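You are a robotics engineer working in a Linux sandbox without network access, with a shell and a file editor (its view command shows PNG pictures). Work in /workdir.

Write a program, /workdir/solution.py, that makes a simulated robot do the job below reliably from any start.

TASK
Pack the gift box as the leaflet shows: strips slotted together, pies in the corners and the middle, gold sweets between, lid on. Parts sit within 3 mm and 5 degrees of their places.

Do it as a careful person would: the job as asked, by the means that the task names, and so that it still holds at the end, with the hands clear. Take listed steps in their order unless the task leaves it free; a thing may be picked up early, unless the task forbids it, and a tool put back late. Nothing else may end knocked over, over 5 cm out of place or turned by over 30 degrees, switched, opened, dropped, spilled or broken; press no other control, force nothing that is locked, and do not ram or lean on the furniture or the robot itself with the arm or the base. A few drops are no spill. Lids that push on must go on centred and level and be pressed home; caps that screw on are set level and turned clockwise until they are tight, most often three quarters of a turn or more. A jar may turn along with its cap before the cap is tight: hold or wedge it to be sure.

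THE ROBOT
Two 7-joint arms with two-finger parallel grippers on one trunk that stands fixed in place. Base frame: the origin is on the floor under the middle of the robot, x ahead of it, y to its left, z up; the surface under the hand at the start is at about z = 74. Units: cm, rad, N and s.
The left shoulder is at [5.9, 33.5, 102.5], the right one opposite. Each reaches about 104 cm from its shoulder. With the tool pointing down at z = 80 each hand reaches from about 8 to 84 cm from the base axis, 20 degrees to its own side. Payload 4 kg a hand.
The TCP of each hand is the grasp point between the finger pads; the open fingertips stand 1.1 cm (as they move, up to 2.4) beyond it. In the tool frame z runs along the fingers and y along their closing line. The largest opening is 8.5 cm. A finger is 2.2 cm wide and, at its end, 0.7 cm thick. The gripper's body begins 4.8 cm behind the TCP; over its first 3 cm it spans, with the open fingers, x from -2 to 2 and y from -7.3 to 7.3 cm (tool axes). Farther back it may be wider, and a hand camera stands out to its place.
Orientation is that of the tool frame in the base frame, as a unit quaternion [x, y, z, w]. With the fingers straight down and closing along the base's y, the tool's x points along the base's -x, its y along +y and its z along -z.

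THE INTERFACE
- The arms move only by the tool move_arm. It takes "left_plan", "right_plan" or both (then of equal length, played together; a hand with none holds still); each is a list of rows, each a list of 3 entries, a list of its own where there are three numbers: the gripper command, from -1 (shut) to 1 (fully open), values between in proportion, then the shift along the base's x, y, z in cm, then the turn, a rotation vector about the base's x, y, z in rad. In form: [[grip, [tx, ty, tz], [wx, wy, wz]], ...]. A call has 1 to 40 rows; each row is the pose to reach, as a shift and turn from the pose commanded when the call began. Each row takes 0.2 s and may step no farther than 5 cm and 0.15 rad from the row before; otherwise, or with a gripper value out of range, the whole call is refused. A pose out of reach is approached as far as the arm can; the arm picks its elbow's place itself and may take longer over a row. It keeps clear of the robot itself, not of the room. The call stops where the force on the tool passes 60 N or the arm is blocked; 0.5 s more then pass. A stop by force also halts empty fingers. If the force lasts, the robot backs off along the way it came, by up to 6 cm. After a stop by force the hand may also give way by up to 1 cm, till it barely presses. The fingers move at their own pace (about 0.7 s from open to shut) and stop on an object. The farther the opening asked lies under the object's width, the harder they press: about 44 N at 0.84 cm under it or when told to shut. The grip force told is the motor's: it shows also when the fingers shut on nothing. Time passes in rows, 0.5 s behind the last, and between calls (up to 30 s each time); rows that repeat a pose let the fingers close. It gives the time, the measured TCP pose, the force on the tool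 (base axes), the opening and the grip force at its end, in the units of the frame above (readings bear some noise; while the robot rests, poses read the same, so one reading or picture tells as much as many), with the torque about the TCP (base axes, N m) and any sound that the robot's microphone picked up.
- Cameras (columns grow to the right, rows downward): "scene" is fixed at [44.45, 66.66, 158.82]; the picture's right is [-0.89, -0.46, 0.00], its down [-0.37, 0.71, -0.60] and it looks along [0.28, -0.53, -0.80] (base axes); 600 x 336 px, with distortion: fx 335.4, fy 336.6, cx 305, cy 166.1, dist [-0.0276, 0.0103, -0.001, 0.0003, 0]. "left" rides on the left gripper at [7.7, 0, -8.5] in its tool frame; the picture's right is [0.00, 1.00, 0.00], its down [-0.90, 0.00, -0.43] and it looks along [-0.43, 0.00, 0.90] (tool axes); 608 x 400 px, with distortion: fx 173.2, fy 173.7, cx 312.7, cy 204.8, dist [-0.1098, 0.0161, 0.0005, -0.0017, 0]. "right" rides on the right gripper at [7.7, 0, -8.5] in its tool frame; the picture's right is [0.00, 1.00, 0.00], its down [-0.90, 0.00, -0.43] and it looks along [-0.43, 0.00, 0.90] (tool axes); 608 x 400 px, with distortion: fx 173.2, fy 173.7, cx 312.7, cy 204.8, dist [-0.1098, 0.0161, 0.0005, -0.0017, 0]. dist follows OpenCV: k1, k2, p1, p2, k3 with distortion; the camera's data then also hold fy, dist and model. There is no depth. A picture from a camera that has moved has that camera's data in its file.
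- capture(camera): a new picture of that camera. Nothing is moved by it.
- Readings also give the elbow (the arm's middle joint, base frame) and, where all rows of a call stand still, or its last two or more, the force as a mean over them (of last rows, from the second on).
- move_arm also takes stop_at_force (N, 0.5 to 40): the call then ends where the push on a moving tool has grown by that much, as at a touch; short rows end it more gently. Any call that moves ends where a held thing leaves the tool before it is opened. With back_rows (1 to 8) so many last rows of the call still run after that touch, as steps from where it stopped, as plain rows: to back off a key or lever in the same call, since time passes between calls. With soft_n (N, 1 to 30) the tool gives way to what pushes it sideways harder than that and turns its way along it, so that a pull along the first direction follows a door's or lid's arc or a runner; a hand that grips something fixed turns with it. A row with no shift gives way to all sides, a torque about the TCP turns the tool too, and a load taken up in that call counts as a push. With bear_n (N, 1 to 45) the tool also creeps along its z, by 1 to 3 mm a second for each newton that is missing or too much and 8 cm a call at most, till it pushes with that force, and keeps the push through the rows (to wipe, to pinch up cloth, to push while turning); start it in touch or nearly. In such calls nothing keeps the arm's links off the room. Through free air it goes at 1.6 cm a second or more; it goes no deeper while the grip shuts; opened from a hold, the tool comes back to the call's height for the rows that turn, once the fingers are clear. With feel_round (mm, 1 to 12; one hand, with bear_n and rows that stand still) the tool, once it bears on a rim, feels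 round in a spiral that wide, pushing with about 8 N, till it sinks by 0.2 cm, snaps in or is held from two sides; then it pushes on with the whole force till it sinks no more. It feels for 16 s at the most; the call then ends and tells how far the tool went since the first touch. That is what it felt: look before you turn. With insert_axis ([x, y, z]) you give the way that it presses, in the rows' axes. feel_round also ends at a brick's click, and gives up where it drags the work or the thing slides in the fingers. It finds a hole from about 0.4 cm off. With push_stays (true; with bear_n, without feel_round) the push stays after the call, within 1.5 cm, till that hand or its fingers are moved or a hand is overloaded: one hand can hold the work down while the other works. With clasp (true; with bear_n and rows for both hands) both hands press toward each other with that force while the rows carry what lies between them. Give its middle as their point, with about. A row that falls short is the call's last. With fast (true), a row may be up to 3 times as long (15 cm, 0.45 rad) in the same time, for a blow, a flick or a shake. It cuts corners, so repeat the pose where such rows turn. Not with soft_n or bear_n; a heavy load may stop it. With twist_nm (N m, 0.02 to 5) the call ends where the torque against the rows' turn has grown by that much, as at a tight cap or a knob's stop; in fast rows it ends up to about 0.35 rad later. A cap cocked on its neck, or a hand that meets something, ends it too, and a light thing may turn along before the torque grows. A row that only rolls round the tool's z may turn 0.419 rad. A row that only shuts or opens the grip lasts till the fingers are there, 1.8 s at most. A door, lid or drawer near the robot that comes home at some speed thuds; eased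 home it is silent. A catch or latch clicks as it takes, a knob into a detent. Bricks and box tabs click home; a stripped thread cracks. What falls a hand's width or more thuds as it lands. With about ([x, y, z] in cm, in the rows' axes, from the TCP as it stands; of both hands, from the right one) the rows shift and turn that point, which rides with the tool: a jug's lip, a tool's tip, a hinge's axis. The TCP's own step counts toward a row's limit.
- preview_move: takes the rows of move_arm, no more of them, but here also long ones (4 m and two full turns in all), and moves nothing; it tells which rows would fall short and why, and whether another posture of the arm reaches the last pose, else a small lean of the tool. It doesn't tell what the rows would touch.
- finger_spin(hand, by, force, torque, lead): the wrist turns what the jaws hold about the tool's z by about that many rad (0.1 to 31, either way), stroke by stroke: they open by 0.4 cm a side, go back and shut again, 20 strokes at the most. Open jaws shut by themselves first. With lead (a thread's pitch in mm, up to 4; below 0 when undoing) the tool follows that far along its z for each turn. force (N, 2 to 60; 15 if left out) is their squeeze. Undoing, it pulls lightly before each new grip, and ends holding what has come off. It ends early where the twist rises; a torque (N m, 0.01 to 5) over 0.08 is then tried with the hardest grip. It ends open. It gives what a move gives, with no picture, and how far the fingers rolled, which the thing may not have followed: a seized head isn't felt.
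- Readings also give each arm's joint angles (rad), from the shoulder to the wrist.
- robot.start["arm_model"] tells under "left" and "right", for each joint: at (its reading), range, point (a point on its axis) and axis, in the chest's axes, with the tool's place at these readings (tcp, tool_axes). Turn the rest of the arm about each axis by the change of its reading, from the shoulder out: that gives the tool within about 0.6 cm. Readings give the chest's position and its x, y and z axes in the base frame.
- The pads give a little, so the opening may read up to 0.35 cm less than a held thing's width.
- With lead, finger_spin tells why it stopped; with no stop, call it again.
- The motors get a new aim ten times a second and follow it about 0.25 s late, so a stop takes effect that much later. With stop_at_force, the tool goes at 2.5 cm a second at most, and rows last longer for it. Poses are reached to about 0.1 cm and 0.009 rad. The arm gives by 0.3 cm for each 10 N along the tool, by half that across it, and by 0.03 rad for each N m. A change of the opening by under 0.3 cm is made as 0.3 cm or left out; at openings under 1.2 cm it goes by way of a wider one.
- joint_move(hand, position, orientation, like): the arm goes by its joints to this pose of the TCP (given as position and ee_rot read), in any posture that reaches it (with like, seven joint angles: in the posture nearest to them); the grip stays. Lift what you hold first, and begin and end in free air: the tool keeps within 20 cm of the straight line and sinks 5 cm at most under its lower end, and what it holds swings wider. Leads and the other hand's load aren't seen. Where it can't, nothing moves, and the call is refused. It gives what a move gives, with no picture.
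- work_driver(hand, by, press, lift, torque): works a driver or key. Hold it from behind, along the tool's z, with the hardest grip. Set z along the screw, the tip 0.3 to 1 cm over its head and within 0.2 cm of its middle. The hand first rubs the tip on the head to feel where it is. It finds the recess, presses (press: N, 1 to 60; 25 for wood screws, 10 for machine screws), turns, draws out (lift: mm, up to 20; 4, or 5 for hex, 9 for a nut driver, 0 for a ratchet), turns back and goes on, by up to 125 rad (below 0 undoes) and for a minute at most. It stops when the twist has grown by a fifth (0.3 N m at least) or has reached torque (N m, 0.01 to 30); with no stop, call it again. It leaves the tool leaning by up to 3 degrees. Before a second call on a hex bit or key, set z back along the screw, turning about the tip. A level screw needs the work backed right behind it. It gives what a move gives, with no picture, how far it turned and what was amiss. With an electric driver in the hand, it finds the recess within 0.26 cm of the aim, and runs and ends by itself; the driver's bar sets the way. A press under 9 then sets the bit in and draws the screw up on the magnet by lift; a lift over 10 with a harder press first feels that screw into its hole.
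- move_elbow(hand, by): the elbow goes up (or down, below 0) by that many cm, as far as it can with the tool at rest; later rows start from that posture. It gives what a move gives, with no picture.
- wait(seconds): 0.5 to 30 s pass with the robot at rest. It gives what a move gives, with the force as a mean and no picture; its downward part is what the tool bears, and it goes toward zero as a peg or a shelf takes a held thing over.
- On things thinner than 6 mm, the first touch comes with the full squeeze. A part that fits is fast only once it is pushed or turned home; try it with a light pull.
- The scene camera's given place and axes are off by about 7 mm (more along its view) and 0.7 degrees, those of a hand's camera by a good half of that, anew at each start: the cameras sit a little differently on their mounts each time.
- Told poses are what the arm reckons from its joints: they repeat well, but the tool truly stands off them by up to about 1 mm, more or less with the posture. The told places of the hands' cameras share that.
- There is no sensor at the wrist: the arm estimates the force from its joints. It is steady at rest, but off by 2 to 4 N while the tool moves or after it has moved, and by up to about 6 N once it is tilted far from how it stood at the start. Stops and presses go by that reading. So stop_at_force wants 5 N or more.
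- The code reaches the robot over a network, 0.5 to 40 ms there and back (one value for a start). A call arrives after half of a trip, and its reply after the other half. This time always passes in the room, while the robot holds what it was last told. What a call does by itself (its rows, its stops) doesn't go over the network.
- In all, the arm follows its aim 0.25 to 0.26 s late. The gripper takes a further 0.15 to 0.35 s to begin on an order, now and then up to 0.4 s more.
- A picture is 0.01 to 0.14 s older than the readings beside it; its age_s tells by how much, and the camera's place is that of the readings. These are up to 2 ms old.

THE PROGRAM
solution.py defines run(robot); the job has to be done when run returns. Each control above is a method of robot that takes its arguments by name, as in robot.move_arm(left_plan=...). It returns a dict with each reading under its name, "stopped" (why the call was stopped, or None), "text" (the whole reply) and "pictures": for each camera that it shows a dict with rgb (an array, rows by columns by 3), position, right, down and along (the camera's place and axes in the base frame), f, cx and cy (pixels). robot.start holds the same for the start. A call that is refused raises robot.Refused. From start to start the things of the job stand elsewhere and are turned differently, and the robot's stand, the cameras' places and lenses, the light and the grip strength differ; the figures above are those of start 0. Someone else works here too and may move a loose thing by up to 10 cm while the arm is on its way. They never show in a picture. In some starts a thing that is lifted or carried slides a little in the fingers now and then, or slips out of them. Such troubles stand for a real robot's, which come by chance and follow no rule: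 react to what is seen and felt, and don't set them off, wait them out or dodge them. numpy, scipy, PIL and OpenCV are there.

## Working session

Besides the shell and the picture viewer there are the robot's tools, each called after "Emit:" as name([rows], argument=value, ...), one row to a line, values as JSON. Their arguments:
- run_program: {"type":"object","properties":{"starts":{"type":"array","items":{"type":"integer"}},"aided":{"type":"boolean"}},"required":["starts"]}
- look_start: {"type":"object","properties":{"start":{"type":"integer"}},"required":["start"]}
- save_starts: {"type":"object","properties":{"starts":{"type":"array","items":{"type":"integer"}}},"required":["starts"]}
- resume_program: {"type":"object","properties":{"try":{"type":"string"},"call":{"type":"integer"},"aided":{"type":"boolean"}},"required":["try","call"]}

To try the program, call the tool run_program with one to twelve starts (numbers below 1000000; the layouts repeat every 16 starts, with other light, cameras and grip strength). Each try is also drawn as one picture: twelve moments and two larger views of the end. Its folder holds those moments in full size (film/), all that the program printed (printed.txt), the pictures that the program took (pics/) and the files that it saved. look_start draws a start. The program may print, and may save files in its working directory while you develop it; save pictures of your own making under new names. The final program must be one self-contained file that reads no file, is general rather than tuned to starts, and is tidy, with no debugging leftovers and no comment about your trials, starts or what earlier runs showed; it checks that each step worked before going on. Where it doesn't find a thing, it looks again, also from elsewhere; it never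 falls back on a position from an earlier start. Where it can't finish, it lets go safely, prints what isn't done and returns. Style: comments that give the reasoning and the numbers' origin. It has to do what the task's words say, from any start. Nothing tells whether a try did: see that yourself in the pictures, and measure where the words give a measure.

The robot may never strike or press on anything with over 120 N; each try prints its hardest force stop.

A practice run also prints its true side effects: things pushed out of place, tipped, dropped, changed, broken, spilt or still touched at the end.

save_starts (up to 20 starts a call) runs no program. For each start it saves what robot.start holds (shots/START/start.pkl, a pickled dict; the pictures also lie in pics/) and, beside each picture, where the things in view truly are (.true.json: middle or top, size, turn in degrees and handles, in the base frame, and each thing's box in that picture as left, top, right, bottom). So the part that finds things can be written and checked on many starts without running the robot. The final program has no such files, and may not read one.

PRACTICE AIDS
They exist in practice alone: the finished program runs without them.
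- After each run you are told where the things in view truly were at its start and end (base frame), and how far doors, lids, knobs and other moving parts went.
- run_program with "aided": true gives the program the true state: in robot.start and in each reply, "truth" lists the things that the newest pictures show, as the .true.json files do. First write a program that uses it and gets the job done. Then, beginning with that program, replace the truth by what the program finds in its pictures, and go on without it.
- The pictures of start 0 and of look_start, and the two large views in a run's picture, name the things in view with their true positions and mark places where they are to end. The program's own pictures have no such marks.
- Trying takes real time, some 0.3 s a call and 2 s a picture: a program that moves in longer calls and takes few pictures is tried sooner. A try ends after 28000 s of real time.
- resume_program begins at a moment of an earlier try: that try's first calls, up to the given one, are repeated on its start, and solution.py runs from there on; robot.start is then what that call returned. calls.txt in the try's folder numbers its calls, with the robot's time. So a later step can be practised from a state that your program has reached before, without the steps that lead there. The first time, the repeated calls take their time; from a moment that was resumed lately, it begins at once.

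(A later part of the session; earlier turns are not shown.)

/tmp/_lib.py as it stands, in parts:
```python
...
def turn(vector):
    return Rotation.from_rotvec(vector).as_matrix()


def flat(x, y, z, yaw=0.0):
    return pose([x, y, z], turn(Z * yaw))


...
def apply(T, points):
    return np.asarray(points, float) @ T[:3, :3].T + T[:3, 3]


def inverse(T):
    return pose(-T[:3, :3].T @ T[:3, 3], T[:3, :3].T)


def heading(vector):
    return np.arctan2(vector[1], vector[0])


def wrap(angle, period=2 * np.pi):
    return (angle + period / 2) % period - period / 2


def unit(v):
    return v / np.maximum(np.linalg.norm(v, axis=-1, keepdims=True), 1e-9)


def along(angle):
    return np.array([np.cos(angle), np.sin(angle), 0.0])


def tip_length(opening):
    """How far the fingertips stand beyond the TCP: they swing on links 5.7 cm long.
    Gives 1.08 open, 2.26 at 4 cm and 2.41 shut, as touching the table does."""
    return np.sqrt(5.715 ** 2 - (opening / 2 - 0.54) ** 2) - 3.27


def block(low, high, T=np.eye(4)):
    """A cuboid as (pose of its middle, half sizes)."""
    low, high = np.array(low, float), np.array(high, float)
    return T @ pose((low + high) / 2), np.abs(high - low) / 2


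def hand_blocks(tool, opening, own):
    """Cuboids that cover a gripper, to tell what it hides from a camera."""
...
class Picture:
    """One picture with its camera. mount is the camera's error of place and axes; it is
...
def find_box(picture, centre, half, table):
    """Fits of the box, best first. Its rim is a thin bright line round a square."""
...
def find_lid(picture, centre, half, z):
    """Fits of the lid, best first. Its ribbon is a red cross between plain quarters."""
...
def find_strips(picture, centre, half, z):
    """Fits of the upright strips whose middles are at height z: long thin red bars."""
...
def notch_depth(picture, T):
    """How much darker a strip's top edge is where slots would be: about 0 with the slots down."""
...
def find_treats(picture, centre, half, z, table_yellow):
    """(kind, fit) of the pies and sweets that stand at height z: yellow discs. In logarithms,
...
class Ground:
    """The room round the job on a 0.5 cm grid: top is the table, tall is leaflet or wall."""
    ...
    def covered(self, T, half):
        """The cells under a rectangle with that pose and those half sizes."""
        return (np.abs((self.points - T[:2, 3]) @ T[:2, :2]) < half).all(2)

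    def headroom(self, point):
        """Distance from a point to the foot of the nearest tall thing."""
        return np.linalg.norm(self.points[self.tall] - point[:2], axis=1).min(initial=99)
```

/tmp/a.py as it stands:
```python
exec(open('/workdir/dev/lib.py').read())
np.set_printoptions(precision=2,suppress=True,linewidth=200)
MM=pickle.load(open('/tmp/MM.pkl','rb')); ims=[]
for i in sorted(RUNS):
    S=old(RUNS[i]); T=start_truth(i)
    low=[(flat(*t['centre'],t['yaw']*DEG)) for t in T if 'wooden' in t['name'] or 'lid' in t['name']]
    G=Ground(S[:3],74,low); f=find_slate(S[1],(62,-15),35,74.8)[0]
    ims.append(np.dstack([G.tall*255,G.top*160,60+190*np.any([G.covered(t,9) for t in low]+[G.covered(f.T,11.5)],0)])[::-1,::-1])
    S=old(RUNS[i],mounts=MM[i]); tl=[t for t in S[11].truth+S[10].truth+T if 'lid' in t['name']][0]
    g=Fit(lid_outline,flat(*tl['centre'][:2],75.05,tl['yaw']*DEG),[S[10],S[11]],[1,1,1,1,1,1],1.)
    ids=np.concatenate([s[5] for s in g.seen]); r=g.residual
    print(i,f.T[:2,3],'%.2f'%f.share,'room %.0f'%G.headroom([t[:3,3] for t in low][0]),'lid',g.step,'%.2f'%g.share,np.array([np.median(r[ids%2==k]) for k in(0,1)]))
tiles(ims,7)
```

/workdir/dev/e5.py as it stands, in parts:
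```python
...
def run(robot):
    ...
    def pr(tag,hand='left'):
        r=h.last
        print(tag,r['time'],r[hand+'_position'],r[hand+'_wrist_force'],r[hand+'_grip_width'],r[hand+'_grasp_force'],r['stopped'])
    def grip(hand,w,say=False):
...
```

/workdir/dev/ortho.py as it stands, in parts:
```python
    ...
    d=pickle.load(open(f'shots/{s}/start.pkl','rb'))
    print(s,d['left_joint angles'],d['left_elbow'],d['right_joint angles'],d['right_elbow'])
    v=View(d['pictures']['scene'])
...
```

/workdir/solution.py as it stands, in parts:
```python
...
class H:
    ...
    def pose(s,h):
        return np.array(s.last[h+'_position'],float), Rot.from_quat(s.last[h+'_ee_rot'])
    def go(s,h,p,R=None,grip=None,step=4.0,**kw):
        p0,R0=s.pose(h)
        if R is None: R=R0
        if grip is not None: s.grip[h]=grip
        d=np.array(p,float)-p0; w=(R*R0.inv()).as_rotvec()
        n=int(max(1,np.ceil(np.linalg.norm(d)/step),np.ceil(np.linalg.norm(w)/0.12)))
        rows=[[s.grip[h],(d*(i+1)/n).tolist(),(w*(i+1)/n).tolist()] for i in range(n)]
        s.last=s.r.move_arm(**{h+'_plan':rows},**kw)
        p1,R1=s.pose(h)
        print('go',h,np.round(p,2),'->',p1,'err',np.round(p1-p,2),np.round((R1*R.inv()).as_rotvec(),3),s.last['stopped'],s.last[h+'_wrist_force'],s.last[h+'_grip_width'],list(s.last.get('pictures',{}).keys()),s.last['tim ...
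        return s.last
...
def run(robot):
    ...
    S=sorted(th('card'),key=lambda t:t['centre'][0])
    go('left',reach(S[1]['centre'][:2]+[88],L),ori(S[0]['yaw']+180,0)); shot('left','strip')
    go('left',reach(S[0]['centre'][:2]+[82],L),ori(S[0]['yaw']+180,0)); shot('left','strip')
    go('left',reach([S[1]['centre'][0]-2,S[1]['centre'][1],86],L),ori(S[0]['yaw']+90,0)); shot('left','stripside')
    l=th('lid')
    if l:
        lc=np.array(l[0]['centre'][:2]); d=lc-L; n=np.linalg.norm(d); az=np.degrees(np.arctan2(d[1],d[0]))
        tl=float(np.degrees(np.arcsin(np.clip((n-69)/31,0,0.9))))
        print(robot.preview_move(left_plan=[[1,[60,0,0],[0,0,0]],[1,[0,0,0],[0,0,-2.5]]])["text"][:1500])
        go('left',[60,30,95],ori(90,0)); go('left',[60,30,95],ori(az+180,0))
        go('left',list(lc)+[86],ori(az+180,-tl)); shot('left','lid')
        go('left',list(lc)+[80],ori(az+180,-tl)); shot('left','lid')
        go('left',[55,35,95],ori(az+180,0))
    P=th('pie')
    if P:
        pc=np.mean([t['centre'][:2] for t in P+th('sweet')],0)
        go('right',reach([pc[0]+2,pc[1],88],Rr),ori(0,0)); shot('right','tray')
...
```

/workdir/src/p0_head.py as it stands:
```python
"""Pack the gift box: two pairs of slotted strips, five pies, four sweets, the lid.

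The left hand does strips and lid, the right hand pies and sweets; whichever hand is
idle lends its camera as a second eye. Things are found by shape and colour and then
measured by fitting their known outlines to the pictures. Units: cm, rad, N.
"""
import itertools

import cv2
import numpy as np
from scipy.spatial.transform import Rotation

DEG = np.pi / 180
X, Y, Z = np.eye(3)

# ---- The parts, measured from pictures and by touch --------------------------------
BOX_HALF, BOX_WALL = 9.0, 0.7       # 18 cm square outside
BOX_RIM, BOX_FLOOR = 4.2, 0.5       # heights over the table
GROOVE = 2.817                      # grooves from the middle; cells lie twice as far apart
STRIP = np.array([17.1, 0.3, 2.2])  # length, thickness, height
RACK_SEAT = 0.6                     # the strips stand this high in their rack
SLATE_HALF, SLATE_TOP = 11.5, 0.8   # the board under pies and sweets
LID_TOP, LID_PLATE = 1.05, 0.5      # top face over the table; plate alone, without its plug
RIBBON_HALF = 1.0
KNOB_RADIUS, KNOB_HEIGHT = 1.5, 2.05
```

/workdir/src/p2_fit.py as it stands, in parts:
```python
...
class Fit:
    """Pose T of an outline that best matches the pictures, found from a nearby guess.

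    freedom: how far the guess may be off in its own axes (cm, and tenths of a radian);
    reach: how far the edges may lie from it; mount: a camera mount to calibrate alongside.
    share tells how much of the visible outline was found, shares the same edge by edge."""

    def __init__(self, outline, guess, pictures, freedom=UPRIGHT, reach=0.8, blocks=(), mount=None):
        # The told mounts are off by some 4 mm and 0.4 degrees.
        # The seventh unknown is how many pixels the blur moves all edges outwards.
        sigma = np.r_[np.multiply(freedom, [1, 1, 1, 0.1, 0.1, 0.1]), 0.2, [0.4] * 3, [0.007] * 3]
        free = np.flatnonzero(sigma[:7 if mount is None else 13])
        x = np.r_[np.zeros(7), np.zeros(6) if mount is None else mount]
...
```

View /tmp/m.png

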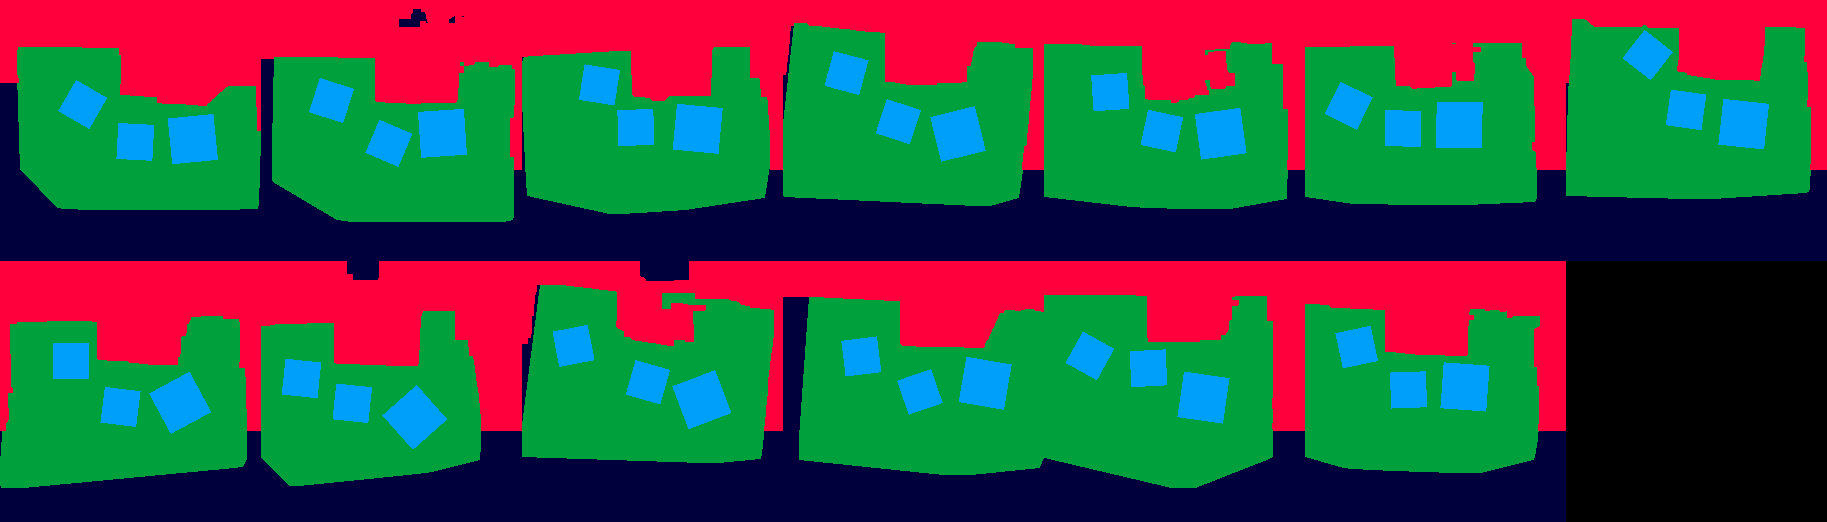

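```bash
cd /workdir; sed -i 's/RIBBON_HALF = 1.0/RIBBON_HALF = 0.9/' src/p0_head.py; python3 /tmp/a.py | cut -c30- | head -6
cat > src/p4_hand.py <<'E'


# ---- Moving ------------------------------------------------------------------------
DOWN = np.diag([-1.0, 1.0, -1.0])  # fingers down, closing along y, camera towards the robot
WRIST = 30.95                      # from the TCP back to the wrist's centre
REACH = (36.0, 71.0)               # shoulder to wrist with a well bent elbow; straight it is 73.5


class Trouble(Exception):
    """A step went wrong in a way that looking again and retrying may mend."""


def tool_pose(point, yaw, pitch=0.0, roll=0.0):
    """A positive pitch points the fingers away from the camera's side."""
    return pose(point, turn(Z * yaw) @ turn(-Y * pitch) @ turn(X * roll) @ DOWN)


def raised(T, height):
    return pose(T[:3, 3] + Z * height, T[:3, :3])


def at_height(T, z):
    return raised(T, z - T[2, 3])


def gap(A, B):
    """Level distance between two poses."""
    return np.linalg.norm(A[:2, 3] - B[:2, 3])


class Hand:
    def __init__(self, job, name, side):
        self.job, self.name, self.side = job, name, side
        self.shoulder = np.array([5.9, 33.5 * side, 102.5])
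        self.mount = np.zeros(6)
        self.asked = 8.5
        self.holding = False
        # The last joint ends just where the camera points at the shoulder. Its sign at the
        # start tells which way round the free full turn lies.
        self.way = side * np.sign(self.read("joint angles")[6])

    def read(self, what):
        return self.job.reading[f"{self.name}_{what}"]

    @property
    def tool(self):
        return pose(self.read("position"), Rotation.from_quat(self.read("ee_rot")).as_matrix())

    @property
    def opening(self):
        return self.read("grip_width")

    def azimuth(self, point):
        return heading(point[:2] - self.shoulder[:2])

    def stretch(self, T):
        return np.linalg.norm(T[:3, 3] - WRIST * T[:3, 2] - self.shoulder)

    def split(self, T):
        """Yaw, counted within the wrist's free turn; that count from the turn's start; the lean."""
        axis = np.cross(-Z, T[:3, 2])
        lean = unit(axis) * np.arctan2(np.linalg.norm(axis), -T[2, 2])
        yaw = heading(-(turn(-lean) @ T[:3, 0]))
        azimuth = self.azimuth(T[:3, 3] - WRIST * T[:3, 2])
        twist = (self.way * (yaw - azimuth) + 40 * DEG) % (2 * np.pi) - 40 * DEG
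        return azimuth + self.way * twist, twist, turn(-Z * yaw) @ lean

    def twisted(self, point, twist, pitch=0.0):
        """The pose at point whose camera is turned by twist away from the shoulder."""
        return tool_pose(point, self.azimuth(point) + self.way * twist, pitch)

    def awkwardness(self, T, twist=70 * DEG):
        """A cost: over 1 where the pose nears the end of the reach or the turn, or a tall thing."""
        own, stretch = self.split(T)[1], self.stretch(T)
        cost = 0.1 * abs(own - twist) + 5 * max(0, 10 * DEG - own, own - 290 * DEG)
        cost += 0.5 * max(0, stretch - REACH[1], REACH[0] - stretch)
        for part, radius in (([8, 0, -10], 4.5), ([0, 4, -7], 4.5), ([0, -4, -7], 4.5)):
            cost += 0.5 * max(0, radius - self.job.ground.headroom(apply(T, part)))
        return cost

    def drawn_in(self, T, limit=REACH[1] + 1):
        """The pose itself, or moved towards the shoulder until it is in reach."""
        wrist = T[:3, 3] - WRIST * T[:3, 2] - self.shoulder
        excess = np.linalg.norm(wrist[:2]) - np.sqrt(max(limit ** 2 - wrist[2] ** 2, 0))
        return pose(T[:3, 3] - max(excess, 0) * along(heading(wrist)), T[:3, :3])

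    def send(self, steps, **options):
        """Play (shift, turn) steps; returns why the call stopped, or None."""
        grip = float(np.clip(2 * self.asked / 8.5 - 1, -1, 1))
        rows = [[grip, [float(v) for v in shift], [float(v) for v in spin]] for shift, spin in steps]
        self.job.reading = self.job.robot.move_arm(**{self.name + "_plan": rows}, **options)
        return self.job.reading["stopped"]

    def grip(self, opening):
        self.asked = opening
        self.send([(np.zeros(3), np.zeros(3))])

    def move(self, goal, pace=4.0):
        """Straight to a pose through free air, pace in cm a row, easing in and out."""
        part = 0
        while part < 1:
            start = self.tool
            (yaw0, _, lean0), (yaw1, _, lean1) = self.split(start), self.split(goal)
            shift, angle = goal[:3, 3] - start[:3, 3], abs(yaw1 - yaw0) + np.linalg.norm(lean1 - lean0)
            rows = max(np.linalg.norm(shift) / pace, angle / 0.135, 1e-3)
            part = min(1, 20 / rows)  # 20 rows stay under half a turn, where rotation vectors wrap
            speeds = np.r_[0.6, np.ones(int(np.ceil(rows * part)) - 1), 0.4] if rows > 0.3 else np.ones(1)
            steps = []
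            for s in np.cumsum(speeds) / speeds.sum() * part:
                R = turn(Z * (yaw0 + s * (yaw1 - yaw0))) @ turn(lean0 + s * (lean1 - lean0)) @ DOWN
                steps.append((s * shift, Rotation.from_matrix(R @ start[:3, :3].T).as_rotvec()))
            stopped = self.send(steps)
            if stopped:
                raise Trouble(f"the {self.name} arm was stopped: {stopped}")
            miss = self.miss(pose(start[:3, 3] + steps[-1][0], turn(steps[-1][1]) @ start[:3, :3]))
            if miss[0] > 1.5 or miss[1] > 0.08:
                raise Trouble(f"the {self.name} arm fell short")

    def miss(self, goal):
        tool = self.tool
        return (np.linalg.norm(goal[:3, 3] - tool[:3, 3]),
                Rotation.from_matrix(goal[:3, :3] @ tool[:3, :3].T).magnitude())

    def settle(self, goal, pace=4.0):
        """Move, then correct the millimetre that friction in the joints leaves."""
        for _ in range(4):
            shift, angle = self.miss(goal)
            if shift < 0.045 and angle < 0.005:
                break
            self.move(goal, pace)

    def travel(self, goal, height, pace=4.0):
        """Up to that height, across, and down to the goal."""
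        if self.tool[2, 3] < height - 0.5:
            self.move(self.drawn_in(at_height(self.tool, height), 73), min(pace, 2.5))
        if goal[2, 3] < height - 0.5:
            self.move(self.drawn_in(at_height(goal, height)), pace)
        self.move(goal, pace)

    def feel(self, shift, force=6.0, step=0.25):
        """A slow straight move that ends at a touch; tells whether there was one."""
        n = int(np.clip(np.ceil(np.linalg.norm(shift) / step), 1, 40))
        return bool(self.send([(shift * (k + 1) / n, np.zeros(3)) for k in range(n)], stop_at_force=force))

    def lower(self, z, force=6.0, step=0.25):
        """Feel straight down to that height; returns how far above it the hand was stopped."""
        touched = self.feel(Z * (z - self.tool[2, 3]), force, step)
        return max(self.tool[2, 3] - z, 0) if touched else 0.0
E
cat > src/p5_job.py <<'E'


# ---- The job -----------------------------------------------------------------------
CARRY = 9.5  # TCP over the table at which anything held passes 1.5 cm over the box


def squared(T, yaw, period=np.pi / 2):
    """The same place, named by the one of its equal turns that is nearest to yaw."""
    own = heading(T[:3, 0])
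    return T @ flat(0, 0, 0, yaw + wrap(own - yaw, period) - own)


def trusted(fits, count=110):
    """The best fit if most of its outline was there; chance fits reach about half."""
    good = [f for f in fits if f.count >= count and f.share > 0.72]
    return good[0] if good else None


class Cell:
    """One of the nine compartments, at (i, j) from the middle one."""

    def __init__(self, i, j):
        self.middle = np.array([i, j, 0]) * 2 * GROOVE + Z * (BOX_FLOOR - BOX_RIM)
        self.kind = "sweet" if (i + j) % 2 else "pie"
        self.corner = bool(i and j)
        # The fingers close across the line to the box's middle, which keeps them off the walls;
        # in the middle cell along a diagonal, where there is most room.
        self.yaw = np.arctan2(j, i) if i or j else np.pi / 4
        self.filled = False


class Job:
    def __init__(self, robot):
        self.robot, self.reading = robot, robot.start
        self.left, self.right = self.hands = Hand(self, "left", 1), Hand(self, "right", -1)
        self.table = 74.0  # as told; the touch on the box's floor refines it
        self.box = self.lid = self.slate = self.ground = None
        self.strips, self.treats = [], []  # poses of those still to be packed
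        self.seated = []                   # strips in the box, in its frame
        self.cells = [Cell(i, j) for i, j in ((1, 1), (1, -1), (-1, 1), (-1, -1), (0, 0),
                                              (1, 0), (0, 1), (0, -1), (-1, 0))]

    # -- Looking

    def look(self, hand=None):
        """A picture from that hand's camera, or from the scene camera."""
        name = hand.name if hand else "scene"
        data = self.robot.capture(camera=name)["pictures"][name]
        blocks = [b for h in self.hands for b in hand_blocks(h.tool, h.opening * (h.opening > 1), h is hand)]
        picture = Picture(data, hand.mount if hand else np.zeros(6), blocks)
        picture.camera = name
        return picture

    def other(self, hand):
        return self.right if hand is self.left else self.left

    def park(self, hand):
        """Out of the other hand's way, near its own shoulder's line."""
        goal = hand.twisted(np.array([40, 30 * hand.side, self.table + 24]), 25 * DEG)
        if gap(hand.tool, goal) > 3:
            hand.travel(goal, self.table + 14)

    def look_out(self, hand, x=48, y=20, pitch=22 * DEG):
        """A picture of the whole table from high up."""
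        hand.asked = hand.asked if hand.holding else 8.5
        hand.travel(hand.twisted(np.array([x, y * hand.side, self.table + 29]), 5 * DEG, pitch), self.table + 14)
        return self.look(hand)

    def look_at(self, hand, point, height=14, twist=30 * DEG):
        """A picture from over the point; where that is out of reach, the hand leans towards it."""
        hand.asked = hand.asked if hand.holding else 8.5
        for pitch in np.arange(0, 50, 5) * DEG:
            goal = hand.twisted(np.array([*point[:2], self.table + height]), twist, pitch)
            goal = pose(goal[:3, 3] + 4 * -goal[:3, 0] * [1, 1, 0] - np.tan(pitch) * (height - 2) * along(hand.azimuth(point)),
                        goal[:3, :3])
            if hand.stretch(goal) < REACH[1]:
                break
        hand.travel(hand.drawn_in(goal), self.table + CARRY + 2)
        return self.look(hand)

    def seek(self, what, hand, near, find, picture=None):
        """What find(picture, half) makes of the first view that shows the thing: the picture at
        hand, then from over where it was, then the whole table through each camera."""
        views = [(lambda: picture, 25)] if picture else []
        views += [(lambda: self.look_at(hand, near), 25), (lambda: self.look_at(hand, near, 24, 80 * DEG), 35),
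                  (lambda: self.look_out(hand), 55), (self.look, 55)]
        for view, half in views:
            found = find(view(), half)
            if found:
                return found
        raise Trouble(f"{what} is not to be seen")

    def box_blocks(self):
        """Walls and seated strips, to tell what they hide."""
        walls = [block([BOX_HALF - BOX_WALL, -BOX_HALF, -BOX_RIM], [BOX_HALF, BOX_HALF, 0],
                       self.box @ flat(0, 0, 0, k * np.pi / 2)) for k in range(4)]
        return walls + [(self.box @ T, STRIP / 2) for T in self.seated]

    def see_box(self, hand, picture, blocks=()):
        """Measure the box anew; tells whether it stood where it was thought to."""
        fit = Fit(box_outline, self.box, [picture], reach=0.7, blocks=blocks)
        if trusted([fit], 70):
            self.box = fit.T
            return True
        near = self.box[:3, 3]
        fit = self.seek("the box", hand, near, lambda p, half: trusted(find_box(p, near, half, self.table)), picture)
        self.box = at_height(squared(fit.T, heading(self.box[:3, 0])), self.table + BOX_RIM)
        return False

    def loose_strips(self, picture, near, half):
        found = find_strips(picture, near, half, self.table + RACK_SEAT + STRIP[2] / 2)
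        return [f for f in found if gap(f.T, self.lid) > 11 and gap(f.T, self.box) > 9
                and self.ground.headroom(f.T[:3, 3]) > 2]

    def loose_treats(self, picture, near, half):
        """(kind, pose) of pies and sweets outside the box, each at the height of what it stands on."""
        found = []
        for kind, fit in find_treats(picture, near, half, self.table + SLATE_TOP, self.yellow[picture.camera]):
            if np.abs(apply(inverse(self.slate), fit.T[:3, 3])[:2]).max() > SLATE_HALF + 0.5:
                fit = Fit(TREAT_OUTLINE[kind], at_height(fit.T, self.table), [picture], SLIDING, 1.0)
            outside = np.abs(apply(inverse(self.box), fit.T[:3, 3])[:2]).max() > BOX_HALF
            if outside and self.ground.headroom(fit.T[:3, 3]) > 1:
                found.append((kind, fit.T))
        return found

    def survey(self):
        """Find everything roughly, and map the table."""
        middle = np.array([68.0, 5.0, 0])
        for shift, pitch in ((0, 22), (8, 12), (-5, 35)):
            pictures = [self.look_out(h, 48 + shift, 22, pitch * DEG) for h in self.hands] + [self.look()]

            def best(find, z):
                return trusted(sorted((f for p in pictures[:2] for f in find(p, middle, 50, z)), key=lambda f: -f.count)
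                               + find(pictures[2], middle, 50, z))

            fits = (best(find_box, self.table), best(find_lid, self.table + LID_TOP),
                    best(find_slate, self.table + SLATE_TOP))
            if all(fits):
                break
        else:
            raise Trouble("box, lid and slate are not all to be seen")
        self.box, self.lid, self.slate = (at_height(squared(f.T, 0), self.table + z)
                                          for f, z in zip(fits, (BOX_RIM, LID_TOP, SLATE_TOP)))
        self.ground = Ground(pictures, self.table, [self.box, self.lid])
        self.yellow = dict(zip(("left", "right", "scene"), self.ground.yellow))
        self.treats = self.loose_treats(pictures[1], self.slate[:3, 3], 25)
        self.strips = [f.T for f in self.seek("the strips", self.left, self.lid[:3, 3] - 22 * X,
                                              lambda p, half: self.loose_strips(p, self.lid[:3, 3] - 18 * X, half + 5),
                                              pictures[0])]
        self.rack = self.strips[0] @ pose(apply(inverse(self.strips[0]), np.mean([T[:3, 3] for T in self.strips], 0)))

    # -- Bringing the box within reach

    def taken(self, box=True, lid=True):
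        """The cells of the map where nothing can be put."""
        things = [(self.slate, SLATE_HALF), (self.rack, (9, 7.5))] + [(T, 2.5) for _, T in self.treats]
        things += [(self.box, BOX_HALF)] * box + [(self.lid, BOX_HALF)] * lid
        return np.any([~self.ground.top] + [self.ground.covered(T, half) for T, half in things], 0)

    def box_strain(self, point):
        """By how many cm a box there would miss the zone where both hands can work upright in it.
        The right one goes to cells 8 cm from its middle; a camera stands out 11 cm further."""
        left, right = (np.linalg.norm(point[:2] - h.shoulder[:2]) for h in self.hands)
        return (max(0, right - 62.5) + max(0, left - 66) + max(0, 40 - min(left, right))
                + max(0, 18 - self.ground.headroom(point)))

    def box_shift(self):
        """The shortest free straight pull that brings the box best into that zone."""
        inner = self.ground.points[self.taken(box=False) & ~self.ground.covered(self.box, BOX_HALF + 0.7)]
        local = (inner - self.box[:2, 3]) @ self.box[:2, :2]
        local = local[np.abs(local).max(1) < 42]
        options = [(self.box_strain(self.box[:3, 3]), np.zeros(3))]
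        for angle in np.arange(0, 360, 5) * DEG:
            for length in np.arange(1, 30):
                shift = length * along(angle)
                room = np.abs(local - shift[:2] @ self.box[:2, :2]).max(1).min(initial=99) - BOX_HALF
                if room < 0.6:
                    break
                point = self.box[:3, 3] + shift
                # The zone is tried 1 cm further out too, so that the box ends well inside it.
                strain = self.box_strain(point) + 0.3 * self.box_strain(point + X)
                options.append((strain + 0.02 * length + 0.2 * max(0, 2 - room), shift))
        return min(options, key=lambda o: o[0])[1]

    def wall_grips(self, hand):
        """Tool poses that pinch a wall between its grooves, 1.1 cm deep."""
        for k, offset, flip, pitch in itertools.product(range(4), (0, 5.6, -5.6), (1, -1), (0, 15, -15, 30, -30)):
            side = self.box @ flat(0, 0, 0, k * np.pi / 2)
            T = side @ tool_pose([BOX_HALF - BOX_WALL / 2, offset, 1.3], flip * np.pi / 2, pitch * DEG)
            yield hand.awkwardness(raised(T, 4)) + 0.05 * abs(offset) + 0.02 * abs(pitch), T

    def fetch_box(self):
        """Pull the box over the table, by a wall, until both hands can work in it."""
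        for _ in range(4):
            shift = self.box_shift() if self.box_strain(self.box[:3, 3]) > 0.5 else np.zeros(3)
            if np.linalg.norm(shift) < 1.5:
                return
            _, grip, hand = min(((cost + hand.awkwardness(pose(shift) @ T) + 0.01 * hand.stretch(T), T, hand)
                                 for hand in self.hands if not hand.holding for cost, T in self.wall_grips(hand)),
                                key=lambda o: o[0])
            self.park(self.other(hand))
            on_box = inverse(self.box) @ grip
            hand.asked = 3.4
            hand.travel(hand.drawn_in(raised(grip, 5)), self.table + CARRY)
            if not self.see_box(hand, self.look(hand)):
                continue
            hand.move(raised(self.box @ on_box, 2))
            if hand.lower((self.box @ on_box)[2, 3], step=0.4) > 0.3:
                hand.move(raised(hand.tool, 4))
                continue
            hand.grip(0)
            if abs(hand.opening - BOX_WALL) < 0.3:
                hand.feel(shift, force=15, step=0.8)
                self.box = at_height(flat(*(hand.tool @ inverse(on_box))[:3, 3], heading(self.box[:3, 0])), self.box[2, 3])
            hand.grip(2.5)
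            hand.move(hand.drawn_in(raised(hand.tool, 6)))
            self.see_box(hand, self.look(hand))

    # -- Calibration

    def touch_floor(self):
        """The height of the table, from touching the box's floor with shut fingers."""
        hand = self.right
        self.park(self.left)
        for _ in range(3):
            hand.asked = 0
            hand.travel(hand.twisted(self.box[:3, 3] + 7 * Z, 25 * DEG), self.table + CARRY)
            if self.see_box(hand, self.look(hand)):
                floor = self.table + BOX_FLOOR + tip_length(0)
                hand.lower(floor + 1.2, step=0.5)
                touched = hand.lower(floor - 1.5, force=5, step=0.15)
                error = hand.tool[2, 3] - floor
                hand.move(raised(hand.tool, 7))
                if touched and abs(error) < 1.5:
                    self.table += error
                    self.box, self.lid, self.slate = (raised(T, error) for T in (self.box, self.lid, self.slate))
                    return
        raise Trouble("the floor of the box could not be touched")

    def calibrate(self, hand):
        """Find the camera's true place on the hand: only with that do views of the box from
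        different sides, heights and leans agree on where it stands."""
        self.park(self.other(hand))
        hand.asked = 8.5
        views = ((20, 15, 0, 3), (65, 11, 15, 0), (110, 17, -15, 3), (155, 12, 0, 0), (200, 14, 15, -2))
        pictures = []
        for twist, height, pitch, ahead in views + views[-2::-1] + views[1:]:
            goal = hand.twisted(np.array([*self.box[:2, 3], self.table + height]), twist * DEG, pitch * DEG)
            goal = hand.drawn_in(goal @ pose(-ahead * X))
            if hand.awkwardness(goal, twist * DEG) > 1.5:
                continue
            hand.travel(goal, self.table + CARRY)
            picture = self.look(hand)
            fit = Fit(box_outline, self.box, [picture], (1, 1, 1, 0, 0, 1), 1.5)
            if not trusted([fit]):
                self.see_box(hand, picture)
                pictures = []  # the box was moved
                continue
            pictures.append(picture)
            if len(pictures) >= len(views):
                for reach in (1.5, 0.5):
                    fit = Fit(box_outline, self.box if reach > 1 else fit.T, pictures, reach=reach, mount=hand.mount)
                if fit.share > 0.85:
                    self.box = fit.T
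                    return
                hand.mount[:] = 0
                pictures.pop(0)
        raise Trouble(f"the views of the {hand.name} camera do not agree")
E
cat > src/p6_parts.py <<'E'

    # -- Strips

    def best_turn(self, hand, place, held, turns):
        """Of a symmetric thing's equal turns at place, the one that suits the arm best."""
        options = [place @ flat(0, 0, 0, k * 2 * np.pi / turns) for k in range(turns)]
        return min(options, key=lambda T: hand.awkwardness(T @ inverse(held)))

    def choose_strip(self, slots_up):
        """Look down on the rack and take the nearest strip whose slots point that way."""
        hand, near = self.left, self.rack[:3, 3]
        hand.asked = 8.5
        view = self.best_turn(hand, self.rack, inverse(tool_pose([1.5, 0, 11], 0)), 2) @ tool_pose([1.5, 0, 11], 0)
        hand.travel(hand.drawn_in(view), self.table + CARRY)

        def find(picture, half):
            fits = [(notch_depth(picture, f.T), f.T) for f in self.loose_strips(picture, near, half - 5)]
            wanted = [T for depth, T in fits if (depth > 0.22) == slots_up]
            if wanted:
                self.strips = [T for _, T in fits]
            return wanted

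        wanted = self.seek("a strip with its slots " + ("up" if slots_up else "down"), hand, near, find, self.look(hand))
        return min(wanted, key=lambda T: gap(T, pose(hand.shoulder)))

    def pick_strip(self, slots_up):
        """Returns the strip's pose in the hand."""
        hand = self.left
        strip = self.choose_strip(slots_up)
        for roll in np.array([0, 2, -2, 4, -4, 6, -6]) * DEG:  # a strip at the end of the reach may lean a little
            grip = tool_pose([0, 0, 2.3], 0, 0, roll)  # the tips reach down 1.2 cm, clear of the rack
            strip = self.best_turn(hand, strip, inverse(grip), 2)
            if hand.stretch(raised(strip @ grip, 2.5)) < REACH[1] + 1:
                break
        hand.asked = 2.2
        hand.travel(raised(strip @ grip, 2.5), self.table + 6.5)
        picture = self.look(hand)
        fit = Fit(strip_outline, strip, [picture], reach=0.6)
        if not trusted([fit], 50):
            raise Trouble("the strip is no longer where it was")
        hand.settle(raised(fit.T @ grip, 2))
        if hand.lower((fit.T @ grip)[2, 3], step=0.4) > 0.3:
            raise Trouble("the fingers met something over the strip")
        hand.grip(0)
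        if not 0.12 < hand.opening < 0.5:
            raise Trouble("the fingers missed the strip")
        hand.holding = True
        held = inverse(hand.tool) @ fit.T
        hand.move(raised(hand.tool, 1.5), 1)
        # The pads square the strip up and centre it between them.
        return pose([held[0, 3], 0, held[2, 3]], DOWN)

    def place_strip(self, held, groove):
        hand = self.left
        groove = inverse(self.box) @ self.best_turn(hand, self.box @ groove, held, 2)
        over = BOX_RIM - BOX_FLOOR + 0.6  # the strip's foot this far over its seat clears the rim
        hand.travel(raised(self.box @ groove @ inverse(held), over), self.table + CARRY, 3)
        for _ in range(5):
            picture = self.look(hand)
            fit = Fit(strip_outline, hand.tool @ held, [picture], (1, 0.2, 0, 0, 0, 0.2), 0.8)
            if not trusted([fit], 25):
                raise Trouble("the strip is not in the fingers as it was")
            held = inverse(hand.tool) @ fit.T
            if not self.see_box(hand, picture, [(fit.T, STRIP / 2 + 0.15)]):
                hand.travel(raised(self.box @ groove @ inverse(held), over), self.table + CARRY, 3)
                continue
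            seat = self.box @ groove @ inverse(held)
            off = hand.miss(raised(seat, over))
            hand.settle(raised(seat, over))
            if off[0] > 0.3:
                continue
            if hand.lower(seat[2, 3] - 0.1) < 0.35:
                break
            hand.move(raised(seat, over), 1)
        else:
            raise Trouble("the strip does not go into its grooves")
        hand.grip(1.6)
        hand.holding = False
        hand.move(raised(hand.tool, 6), 2)
        self.seated.append(groove)

    def pack_strips(self):
        self.park(self.right)
        z = BOX_FLOOR + STRIP[2] / 2 - BOX_RIM
        for groove in (flat(GROOVE, 0, z, np.pi / 2), flat(-GROOVE, 0, z, np.pi / 2),
                       flat(0, -GROOVE, z), flat(0, GROOVE, z)):
            self.attempt("a strip", lambda: self.place_strip(self.pick_strip(len(self.seated) < 2), groove))

    # -- Pies and sweets

    def tip_floor(self, tool, opening):
        """How low over the box's floor the fingertips may go with the hand over that place. A finger
        is 2.2 by 0.7 cm for its last 0.45 cm; above that a link, 1.5 cm wide, makes it 1.35 thick."""
        T, low = inverse(self.box) @ tool, 0.0
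        for depth, half, thick in ((0, 1.1, 0.7), (0.55, 0.75, 1.35)):
            u, v = np.meshgrid(np.linspace(-half, half, 12), opening / 2 + np.linspace(0, thick, 8))
            points = np.c_[u.ravel(), v.ravel(), 0 * u.ravel() + tip_length(opening) - depth]
            xy = np.abs(apply(T, np.vstack([points, points * [1, -1, 1]]))[:, :2])
            if (xy > BOX_HALF - BOX_WALL - 0.1).any():
                low = max(low, BOX_RIM - BOX_FLOOR + 0.1 - depth)
            if (np.abs(xy - GROOVE) < STRIP[1] / 2 + 0.1).any():
                low = max(low, STRIP[2] + 0.1 - depth)
        return low + 1.1 * abs(tool[2, 0])

    def pick_treat(self, kind, offset):
        """Take the nearest treat of that kind, offset along the tool's x; returns its pose in the hand."""
        hand = self.right
        tips, squeeze, _ = TREAT_GRIP[kind]
        near = min((T for k, T in self.treats if k == kind), key=lambda T: gap(T, pose(hand.shoulder)), default=self.slate)

        def find(picture, half):
            found = self.loose_treats(picture, near[:3, 3], half - 5)
            if any(k == kind for k, _ in found):
                self.treats = found
                return [T for k, T in found if k == kind]

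        treat = min(self.seek("a " + kind, hand, near[:3, 3], find), key=lambda T: gap(T, near))
        others = [T[:3, 3] for _, T in self.treats if T is not treat]

        def cost(T):
            fingers = apply(T, [[x, y, 0] for x in (-0.7, 0.7) for y in (-3.1, 3.1)])
            room = min((np.linalg.norm((fingers - p)[:, :2], axis=1).min() for p in others), default=9)
            return hand.awkwardness(raised(T, 3.5), 25 * DEG) + 3 * max(0, 3.0 - room) + 2 * abs(T[2, 0])

        options = []
        for twist, pitch in itertools.product(np.arange(0, 200, 10) * DEG, np.arange(0, 28, 3) * DEG):
            T = hand.twisted(treat[:3, 3] + tips * Z, twist, pitch)
            options.append(T @ pose([-offset, 0, -tip_length(squeeze)]))
        grip = min(options, key=cost)
        treat = flat(*treat[:3, 3], hand.split(grip)[0])
        grip = inverse(treat) @ grip
        hand.asked = 4.9
        hand.travel(raised(treat @ grip, 3), self.table + 8)
        fit = Fit(TREAT_OUTLINE[kind], treat, [self.look(hand)], SLIDING, 0.7)
        if not trusted([fit], 20):
            raise Trouble(f"the {kind} is no longer where it was")
        hand.settle(raised(fit.T @ grip, 2.2))
        if hand.lower((fit.T @ grip)[2, 3], force=5, step=0.4) > 0.3:
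            raise Trouble(f"the fingers met something beside the {kind}")
        hand.grip(squeeze)
        hand.holding = True
        held = inverse(hand.tool) @ fit.T
        held[1, 3] = 0
        self.treats = [(k, T) for k, T in self.treats if gap(T, treat) > 2]
        return held

    def place_treat(self, cell, place, held):
        hand, outline = self.right, TREAT_OUTLINE[cell.kind]
        release = TREAT_GRIP[cell.kind][2]
        over = BOX_RIM - BOX_FLOOR + 0.5
        hand.travel(raised(self.box @ place @ inverse(held), over), self.table + CARRY, 3)
        for _ in range(4):
            picture = self.look(hand)
            fit = Fit(outline, hand.tool @ held, [picture], (1, 0.1, 0, 0, 0, 0), 0.7)
            if not trusted([fit], 12):
                raise Trouble(f"the {cell.kind} is not in the fingers as it was")
            held = inverse(hand.tool) @ fit.T
            if self.see_box(hand, picture, [block([-2, -2, 0], [2, 2, 2.7], fit.T)]):
                break
            hand.travel(raised(self.box @ place @ inverse(held), over), self.table + CARRY, 3)
        else:
            raise Trouble("the box does not stay in one place")
        seat = self.box @ place @ inverse(held)
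        tips = apply(seat, Z * tip_length(release))[2] - self.table - BOX_FLOOR
        goal = raised(seat, max(0.05, self.tip_floor(seat, release) - tips))
        hand.settle(raised(seat, over))
        if hand.lower(goal[2, 3] + 0.5, force=5, step=0.4) > 0.2:
            raise Trouble(f"the {cell.kind} met something over its cell")
        hand.settle(goal)
        hand.grip(release)
        hand.holding = False
        hand.move(raised(hand.tool, 4), 1.5)
        cell.filled = True
        self.check_treat(cell)

    def check_treat(self, cell):
        """How far the treat stands from the middle of its cell, seen from straight above."""
        hand = self.right
        point = apply(self.box, cell.middle)
        view = tool_pose([*point[:2], self.table + 9], hand.split(hand.tool)[0]) @ pose(-5 * X)
        hand.asked = 8.5
        hand.move(hand.drawn_in(view))
        picture = self.look(hand)
        self.see_box(hand, picture)
        fit = Fit(TREAT_OUTLINE[cell.kind], self.box @ pose(cell.middle), [picture], SLIDING, 0.9, self.box_blocks())
        return fit

    def fill(self, cell):
        hand = self.right
        # In a corner the hand stands 0.5 cm nearer the box's middle than the pie, to clear the walls.
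        inward = pose(-0.5 * X * cell.corner) @ tool_pose(4 * Z, 0)
        base = flat(*cell.middle, cell.yaw)
        turns = 2 if cell.middle[:2].any() else 4
        k = min(range(turns), key=lambda k: hand.awkwardness(self.box @ base @ inward @ flat(0, 0, 0, k * 2 * np.pi / turns)))
        offset = -0.5 * cell.corner * (1, -1)[k % 2]
        self.place_treat(cell, base @ flat(0, 0, 0, -k * 2 * np.pi / turns), self.pick_treat(cell.kind, offset))

    def pack_treats(self):
        self.park(self.left)
        for cell in self.cells:
            self.attempt("a " + cell.kind, lambda: self.fill(cell))

    # -- Lid

    def knob_grip(self):
        """The most upright grip on the knob that is in reach, the camera on top where it leans."""
        hand = self.left
        for pitch in np.arange(0, 76, 2.5) * DEG:
            # The lowest corner of a fingertip stays 0.45 cm over the lid.
            height = 0.45 + tip_length(2 * KNOB_RADIUS) * np.cos(pitch) + 1.1 * np.sin(pitch)
            back = (height - KNOB_HEIGHT / 2) * np.tan(pitch) * 0.5
            point = self.lid[:3, 3] + height * Z - min(back, 0.8) * along(hand.azimuth(self.lid[:3, 3]))
            grip = hand.twisted(point, np.pi, -pitch)
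            if hand.stretch(raised(grip, 5)) < REACH[1] + pitch:
                break
        return grip

    def pick_lid(self):
        hand = self.left
        picture = None
        for _ in range(4):
            near = self.lid[:3, 3]
            hand.asked = 6.5
            grip = inverse(self.lid) @ self.knob_grip()
            hand.travel(hand.drawn_in(raised(self.lid @ grip, 4.5)), self.table + CARRY + 2)
            picture = self.look(hand)
            fit = Fit(lid_outline, self.lid, [picture], reach=1.0)
            if trusted([fit], 80):
                self.lid = fit.T
                break
            fit = self.seek("the lid", hand, near, lambda p, half: trusted(find_lid(p, near, half, near[2]), 90), picture)
            self.lid = at_height(fit.T, near[2])
        else:
            raise Trouble("the lid does not stay in one place")
        hand.settle(raised(self.lid @ grip, 2.5))
        if hand.lower((self.lid @ grip)[2, 3], step=0.4) > 0.3:
            raise Trouble("the fingers met something over the knob")
        hand.grip(0)
        if abs(hand.opening - 2 * KNOB_RADIUS) > 0.4:
            raise Trouble("the fingers missed the knob")
        hand.holding = True
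        return inverse(hand.tool) @ self.lid

    def place_lid(self, held):
        hand = self.left
        seat = inverse(self.box) @ self.best_turn(hand, raised(self.box, LID_PLATE), held, 4)
        hand.move(hand.drawn_in(raised(hand.tool, 5.5), 73), 2)
        # Straight back first: the leaflet stands beside the lid's way to the box.
        goal = raised(self.box @ seat @ inverse(held), 2.5)
        hand.move(pose([min(hand.tool[0, 3], goal[0, 3] + 8), hand.tool[1, 3], hand.tool[2, 3]], hand.tool[:3, :3]), 3)
        hand.move(goal, 3)
        for _ in range(2):
            fit = Fit(lid_outline, hand.tool @ held, [self.look(hand)], (1, 1, 1, 1, 1, 1), 1.0)
            if not trusted([fit], 60):
                raise Trouble("the lid is not in the fingers as it was")
            held = inverse(hand.tool) @ fit.T
            goal = self.box @ seat @ inverse(held)
            hand.settle(raised(goal, 1.2))
        left = hand.lower(goal[2, 3] - 0.5, force=10, step=0.2) - 0.5
        print("lid over seat", left)
        hand.grip(5.5)
        hand.holding = False
        hand.move(raised(hand.tool, 5), 2)

    def close_box(self):
        self.park(self.right)
        self.see_box(self.left, self.look_at(self.left, self.box[:3, 3], 11, 120 * DEG))
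        self.attempt("the lid", lambda: self.place_lid(self.pick_lid()))

    # -- The whole

    def let_go(self):
        """Put down whatever is held on what lies under it, and lift both hands clear."""
        for hand in self.hands:
            if hand.holding:
                hand.lower(self.table + 2.5, force=5)
                hand.holding = False
            if hand.tool[2, 3] < self.table + CARRY:
                hand.grip(min(hand.opening + 0.8, 8.5))
                hand.move(hand.drawn_in(at_height(hand.tool, self.table + CARRY + 1), 73), 2)

    def attempt(self, what, step, tries=4):
        for _ in range(tries):
            try:
                return step()
            except Trouble as trouble:
                print(f"{what}: {trouble}")
                self.let_go()
        raise Trouble(f"gave up on {what}")

    def do(self):
        self.survey()
        self.fetch_box()
        self.touch_floor()
        for hand in (self.right, self.left):
            self.calibrate(hand)
        self.pack_strips()
        self.fetch_box()
        self.pack_treats()
        self.close_box()
        for hand in self.hands:
            self.park(hand)


def run(robot):
    job = Job(robot)
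    try:
        job.do()
    except (Trouble, robot.Refused) as trouble:
        print("not done:", trouble)
        job.let_go()
E
cat >> src/p0_head.py <<'E'

# Fingertips over the treat's foot, opening that holds it, opening that frees it. The pie's cup
# is 3.6 cm wide and takes about 4 N at 3.3 cm, well under the 7 N that dent it.
TREAT_GRIP = {"pie": (1.25, 3.32, 3.8), "sweet": (1.0, 2.95, 3.62)}
E
cat > dev/dbg.py <<'E'


# ---------------- development logging (not part of the final program) ----------------
import pickle as _pk, traceback as _tb, time as _tm
_LOG=[]; _REC=[]
def _f(v): return np.array2string(np.asarray(v,float),precision=2,suppress_small=True,separator=',',max_line_width=400).replace(' ','')
def _log(*a): _LOG.append(' '.join(str(x) for x in a))
class _Rob:
    def __init__(s,r): s.r=r; s.start=r.start; s.Refused=r.Refused; s.truth={}; s.n=0; s.rec('start',{},r.start)
    def rec(s,name,kw,out):
        o={k:v for k,v in out.items() if k!='pictures'}
        o['pictures']={c:dict(p,rgb=cv2.imencode('.png',np.asarray(p['rgb']))[1]) for c,p in out.get('pictures',{}).items()}
        _REC.append((name,kw,o)); s.last_truth=out.get('truth') or []
    def __getattr__(s,name):
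        def call(**kw):
            out=getattr(s.r,name)(**kw); s.n+=1; s.rec(name,kw,out)
            if name=='move_arm':
                h='left' if 'left_plan' in kw else 'right'; rows=kw[h+'_plan']
                _log('   #%d t%.0f'%(s.n,out['time']),h[0],len(rows),_f(rows[-1][1]),'->',_f(out[h+'_position']),'w%.2f/%.2f'%((rows[-1][0]+1)*4.25,out[h+'_grip_width']),'g%.1f'%out[h+'_grasp_force'],'F',_f(out[h+'_wrist_force']),'j7 %.2f'%out[h+'_joint angles'][6],'e',np.round(out[h+'_elbow']).astype(int).tolist(),out['stopped'] or '',*[f'{k}={out[k]}' for k in out if 'sound' in k or 'heard' in k])
            elif name=='capture': _log('   #%d'%s.n,'capture',kw['camera'])
            else: _log('   #%d'%s.n,name)
            return out
        return call
_fit0=Fit.__init__
def _fit(self,outline,guess,pictures,*a,**k):
    _fit0(self,outline,guess,pictures,*a,**k)
    import sys
    who=sys._getframe(1).f_code.co_name
    if who.startswith('find_') or who.startswith('<') or who=='loose_treats' or not hasattr(self,'step'): return
    nm={box_outline:'wooden',lid_outline:'lid',strip_outline:'card',TREAT_OUTLINE['pie']:'pie',TREAT_OUTLINE['sweet']:'sweet'}.get(outline,'?')
    ts=[t for t in _R.last_truth if nm in t['name']]; e=''
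    if ts:
        t=min(ts,key=lambda t:np.linalg.norm(np.array(t['centre'][:2])-self.T[:2,3]))
        e='TRUE-est %s tilt %s'%(_f(np.array(t['centre'])-self.T[:3,3]-[0,0,{'wooden':-2.1,'lid':.5,'card':0,'pie':1.35,'sweet':1.3}[nm]]),t.get('tilt'))
    _log('  FIT',who,nm,'n%d s%.2f'%(self.count,self.share),_f(self.T[:3,3]),'step',_f(self.step*[1,1,1,57,57,57,1]),e,('mount '+_f(k['mount']*[1,1,1,57,57,57])) if 'mount' in k else '')
Fit.__init__=_fit
def _wrap(name):
    f=getattr(Job,name)
    def g(self,*a,**k):
        _log('>>',name,'#%d'%_R.n); return f(self,*a,**k)
    setattr(Job,name,g)
for _n in [n for n in vars(Job) if n.split('_')[0] in('pick','place','check','calibrate','fetch','touch','survey','seek','let','mend','rescue','relay','centre')]: _wrap(_n)
_run=run; _print=print
def print(*a): _log('PRINT',*a); _print('#%d'%_R.n,*a)
def run(robot):
    global _R
    _R=_Rob(robot); t0=_tm.time()
    try: _run(_R)
    except Exception: _log(_tb.format_exc()); _print(_tb.format_exc()[-900:])
    _print('calls',_R.n,'real %.0f'%(_tm.time()-t0))
    if not getattr(robot,'replay',0):
        open('log.txt','w').write('\n'.join(_LOG)+'\n'); _pk.dump(_REC,open('rec.pkl','wb'))
E
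cat > dev/mk.sh <<'E'
#!/bin/bash
cd /workdir; cat src/p*.py > /tmp/final.py; cat /tmp/final.py dev/dbg.py $@ > solution.py; python3 -m py_compile solution.py && python3 -m pyflakes /tmp/final.py 2>/dev/null
E
chmod +x dev/mk.sh; dev/mk.sh; wc -l solution.py
```

```text
3 lid [-0.14  0.09  0.08  0.    0.    0.   -0.08] 1.00 [ 0.02 -0.03]
0 lid [-0.11 -0.02  0.13  0.   -0.    0.01 -0.12] 1.00 [-0.    0.04]
6 lid [ 0.02  0.02  0.19 -0.    0.    0.   -0.18] 1.00 [-0.05  0.03]
9 lid [ 0.06  0.07  0.04 -0.   -0.    0.   -0.01] 0.50 [0.05 0.04]
5 lid [ 0.13 -0.12  0.07 -0.    0.   -0.01 -0.1 ] 0.99 [-0.05 -0.06]
1 lid [-0.03  0.09  0.19  0.01  0.   -0.01 -0.3 ] 1.00 [ 0.08 -0.04]
1252 solution.py
```

Emit:
run_program(starts=[3], aided=true)

```text
start 3: the program ran to its end; ended at 34 s after 17 calls; force stops 0; side effects: none; picture: runs/012_start3/film.png
truly, at the start (base frame, cm): wooden gift box middle [66.5, 8.4, 76.1], turned -89.0 degrees; slotted card strip middle [53.0, 31.6, 75.7], turned -86.0 degrees; slotted card strip middle [56.6, 31.8, 75.7], turned -86.0 degrees; slotted card strip middle [60.2, 32.1, 75.7], turned -86.0 degrees; slotted card strip middle [63.8, 32.3, 75.7], turned -86.0 degrees; little pie middle [59.9, -14.3, 76.2], turned -96.0 degrees; foil wrapped sweet middle [65.6, -29.4, 76.1], turned -59.0 degrees; little pie middle [59.2, -21.5, 76.2], turned -22.0 degrees; foil wrapped sweet middle [74.3, -15.8, 76.1], turned 15.0 degrees; little pie middle [58.5, -28.7, 76.2], turned 52.0 degrees; foil wrapped sweet middle [73.5, -23.0, 76.1], turned 89.0 degrees; little pie middle [67.1, -15.1, 76.2], turned 126.0 degrees; foil wrapped sweet middle [72.8, -30.1, 76.1], turned 163.0 degrees; little pie middle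 [66.4, -22.2, 76.2], turned -160.0 degrees; gift box lid middle [87.8, 26.5, 75.5], turned -99.0 degrees; slate board middle [66.4, -22.2, 74.4], turned -96.0 degrees
truly, at the end (base frame, cm): wooden gift box middle [66.5, 8.4, 76.1], turned -89.0 degrees; slotted card strip middle [53.0, 31.6, 75.7], turned -86.0 degrees; slotted card strip middle [56.6, 31.8, 75.7], turned -86.0 degrees; slotted card strip middle [60.2, 32.1, 75.7], turned -86.0 degrees; slotted card strip middle [63.8, 32.3, 75.7], turned -86.0 degrees; little pie middle [59.9, -14.3, 76.2], turned -96.0 degrees; foil wrapped sweet middle [65.6, -29.4, 76.1], turned -59.0 degrees; little pie middle [59.2, -21.5, 76.2], turned -22.0 degrees; foil wrapped sweet middle [74.3, -15.8, 76.1], turned 15.0 degrees; little pie middle [58.5, -28.7, 76.2], turned 52.0 degrees; foil wrapped sweet middle [73.5, -23.0, 76.1], turned 89.0 degrees; little pie middle [67.1, -15.1, 76.2], turned 126.0 degrees; foil wrapped sweet middle [72.8, -30.1, 76.1], turned 163.0 degrees; little pie middle [66.4, -22.2, 76.2], turned -160.0 degrees; gift box lid middle [87.8, 26.5, 75.5], turned -99.0 degrees; strip rest middle [58.4, 32.0, 74.7], turned -86.0 degrees
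#17 not done: the right arm fell short
calls 17 real 71
```

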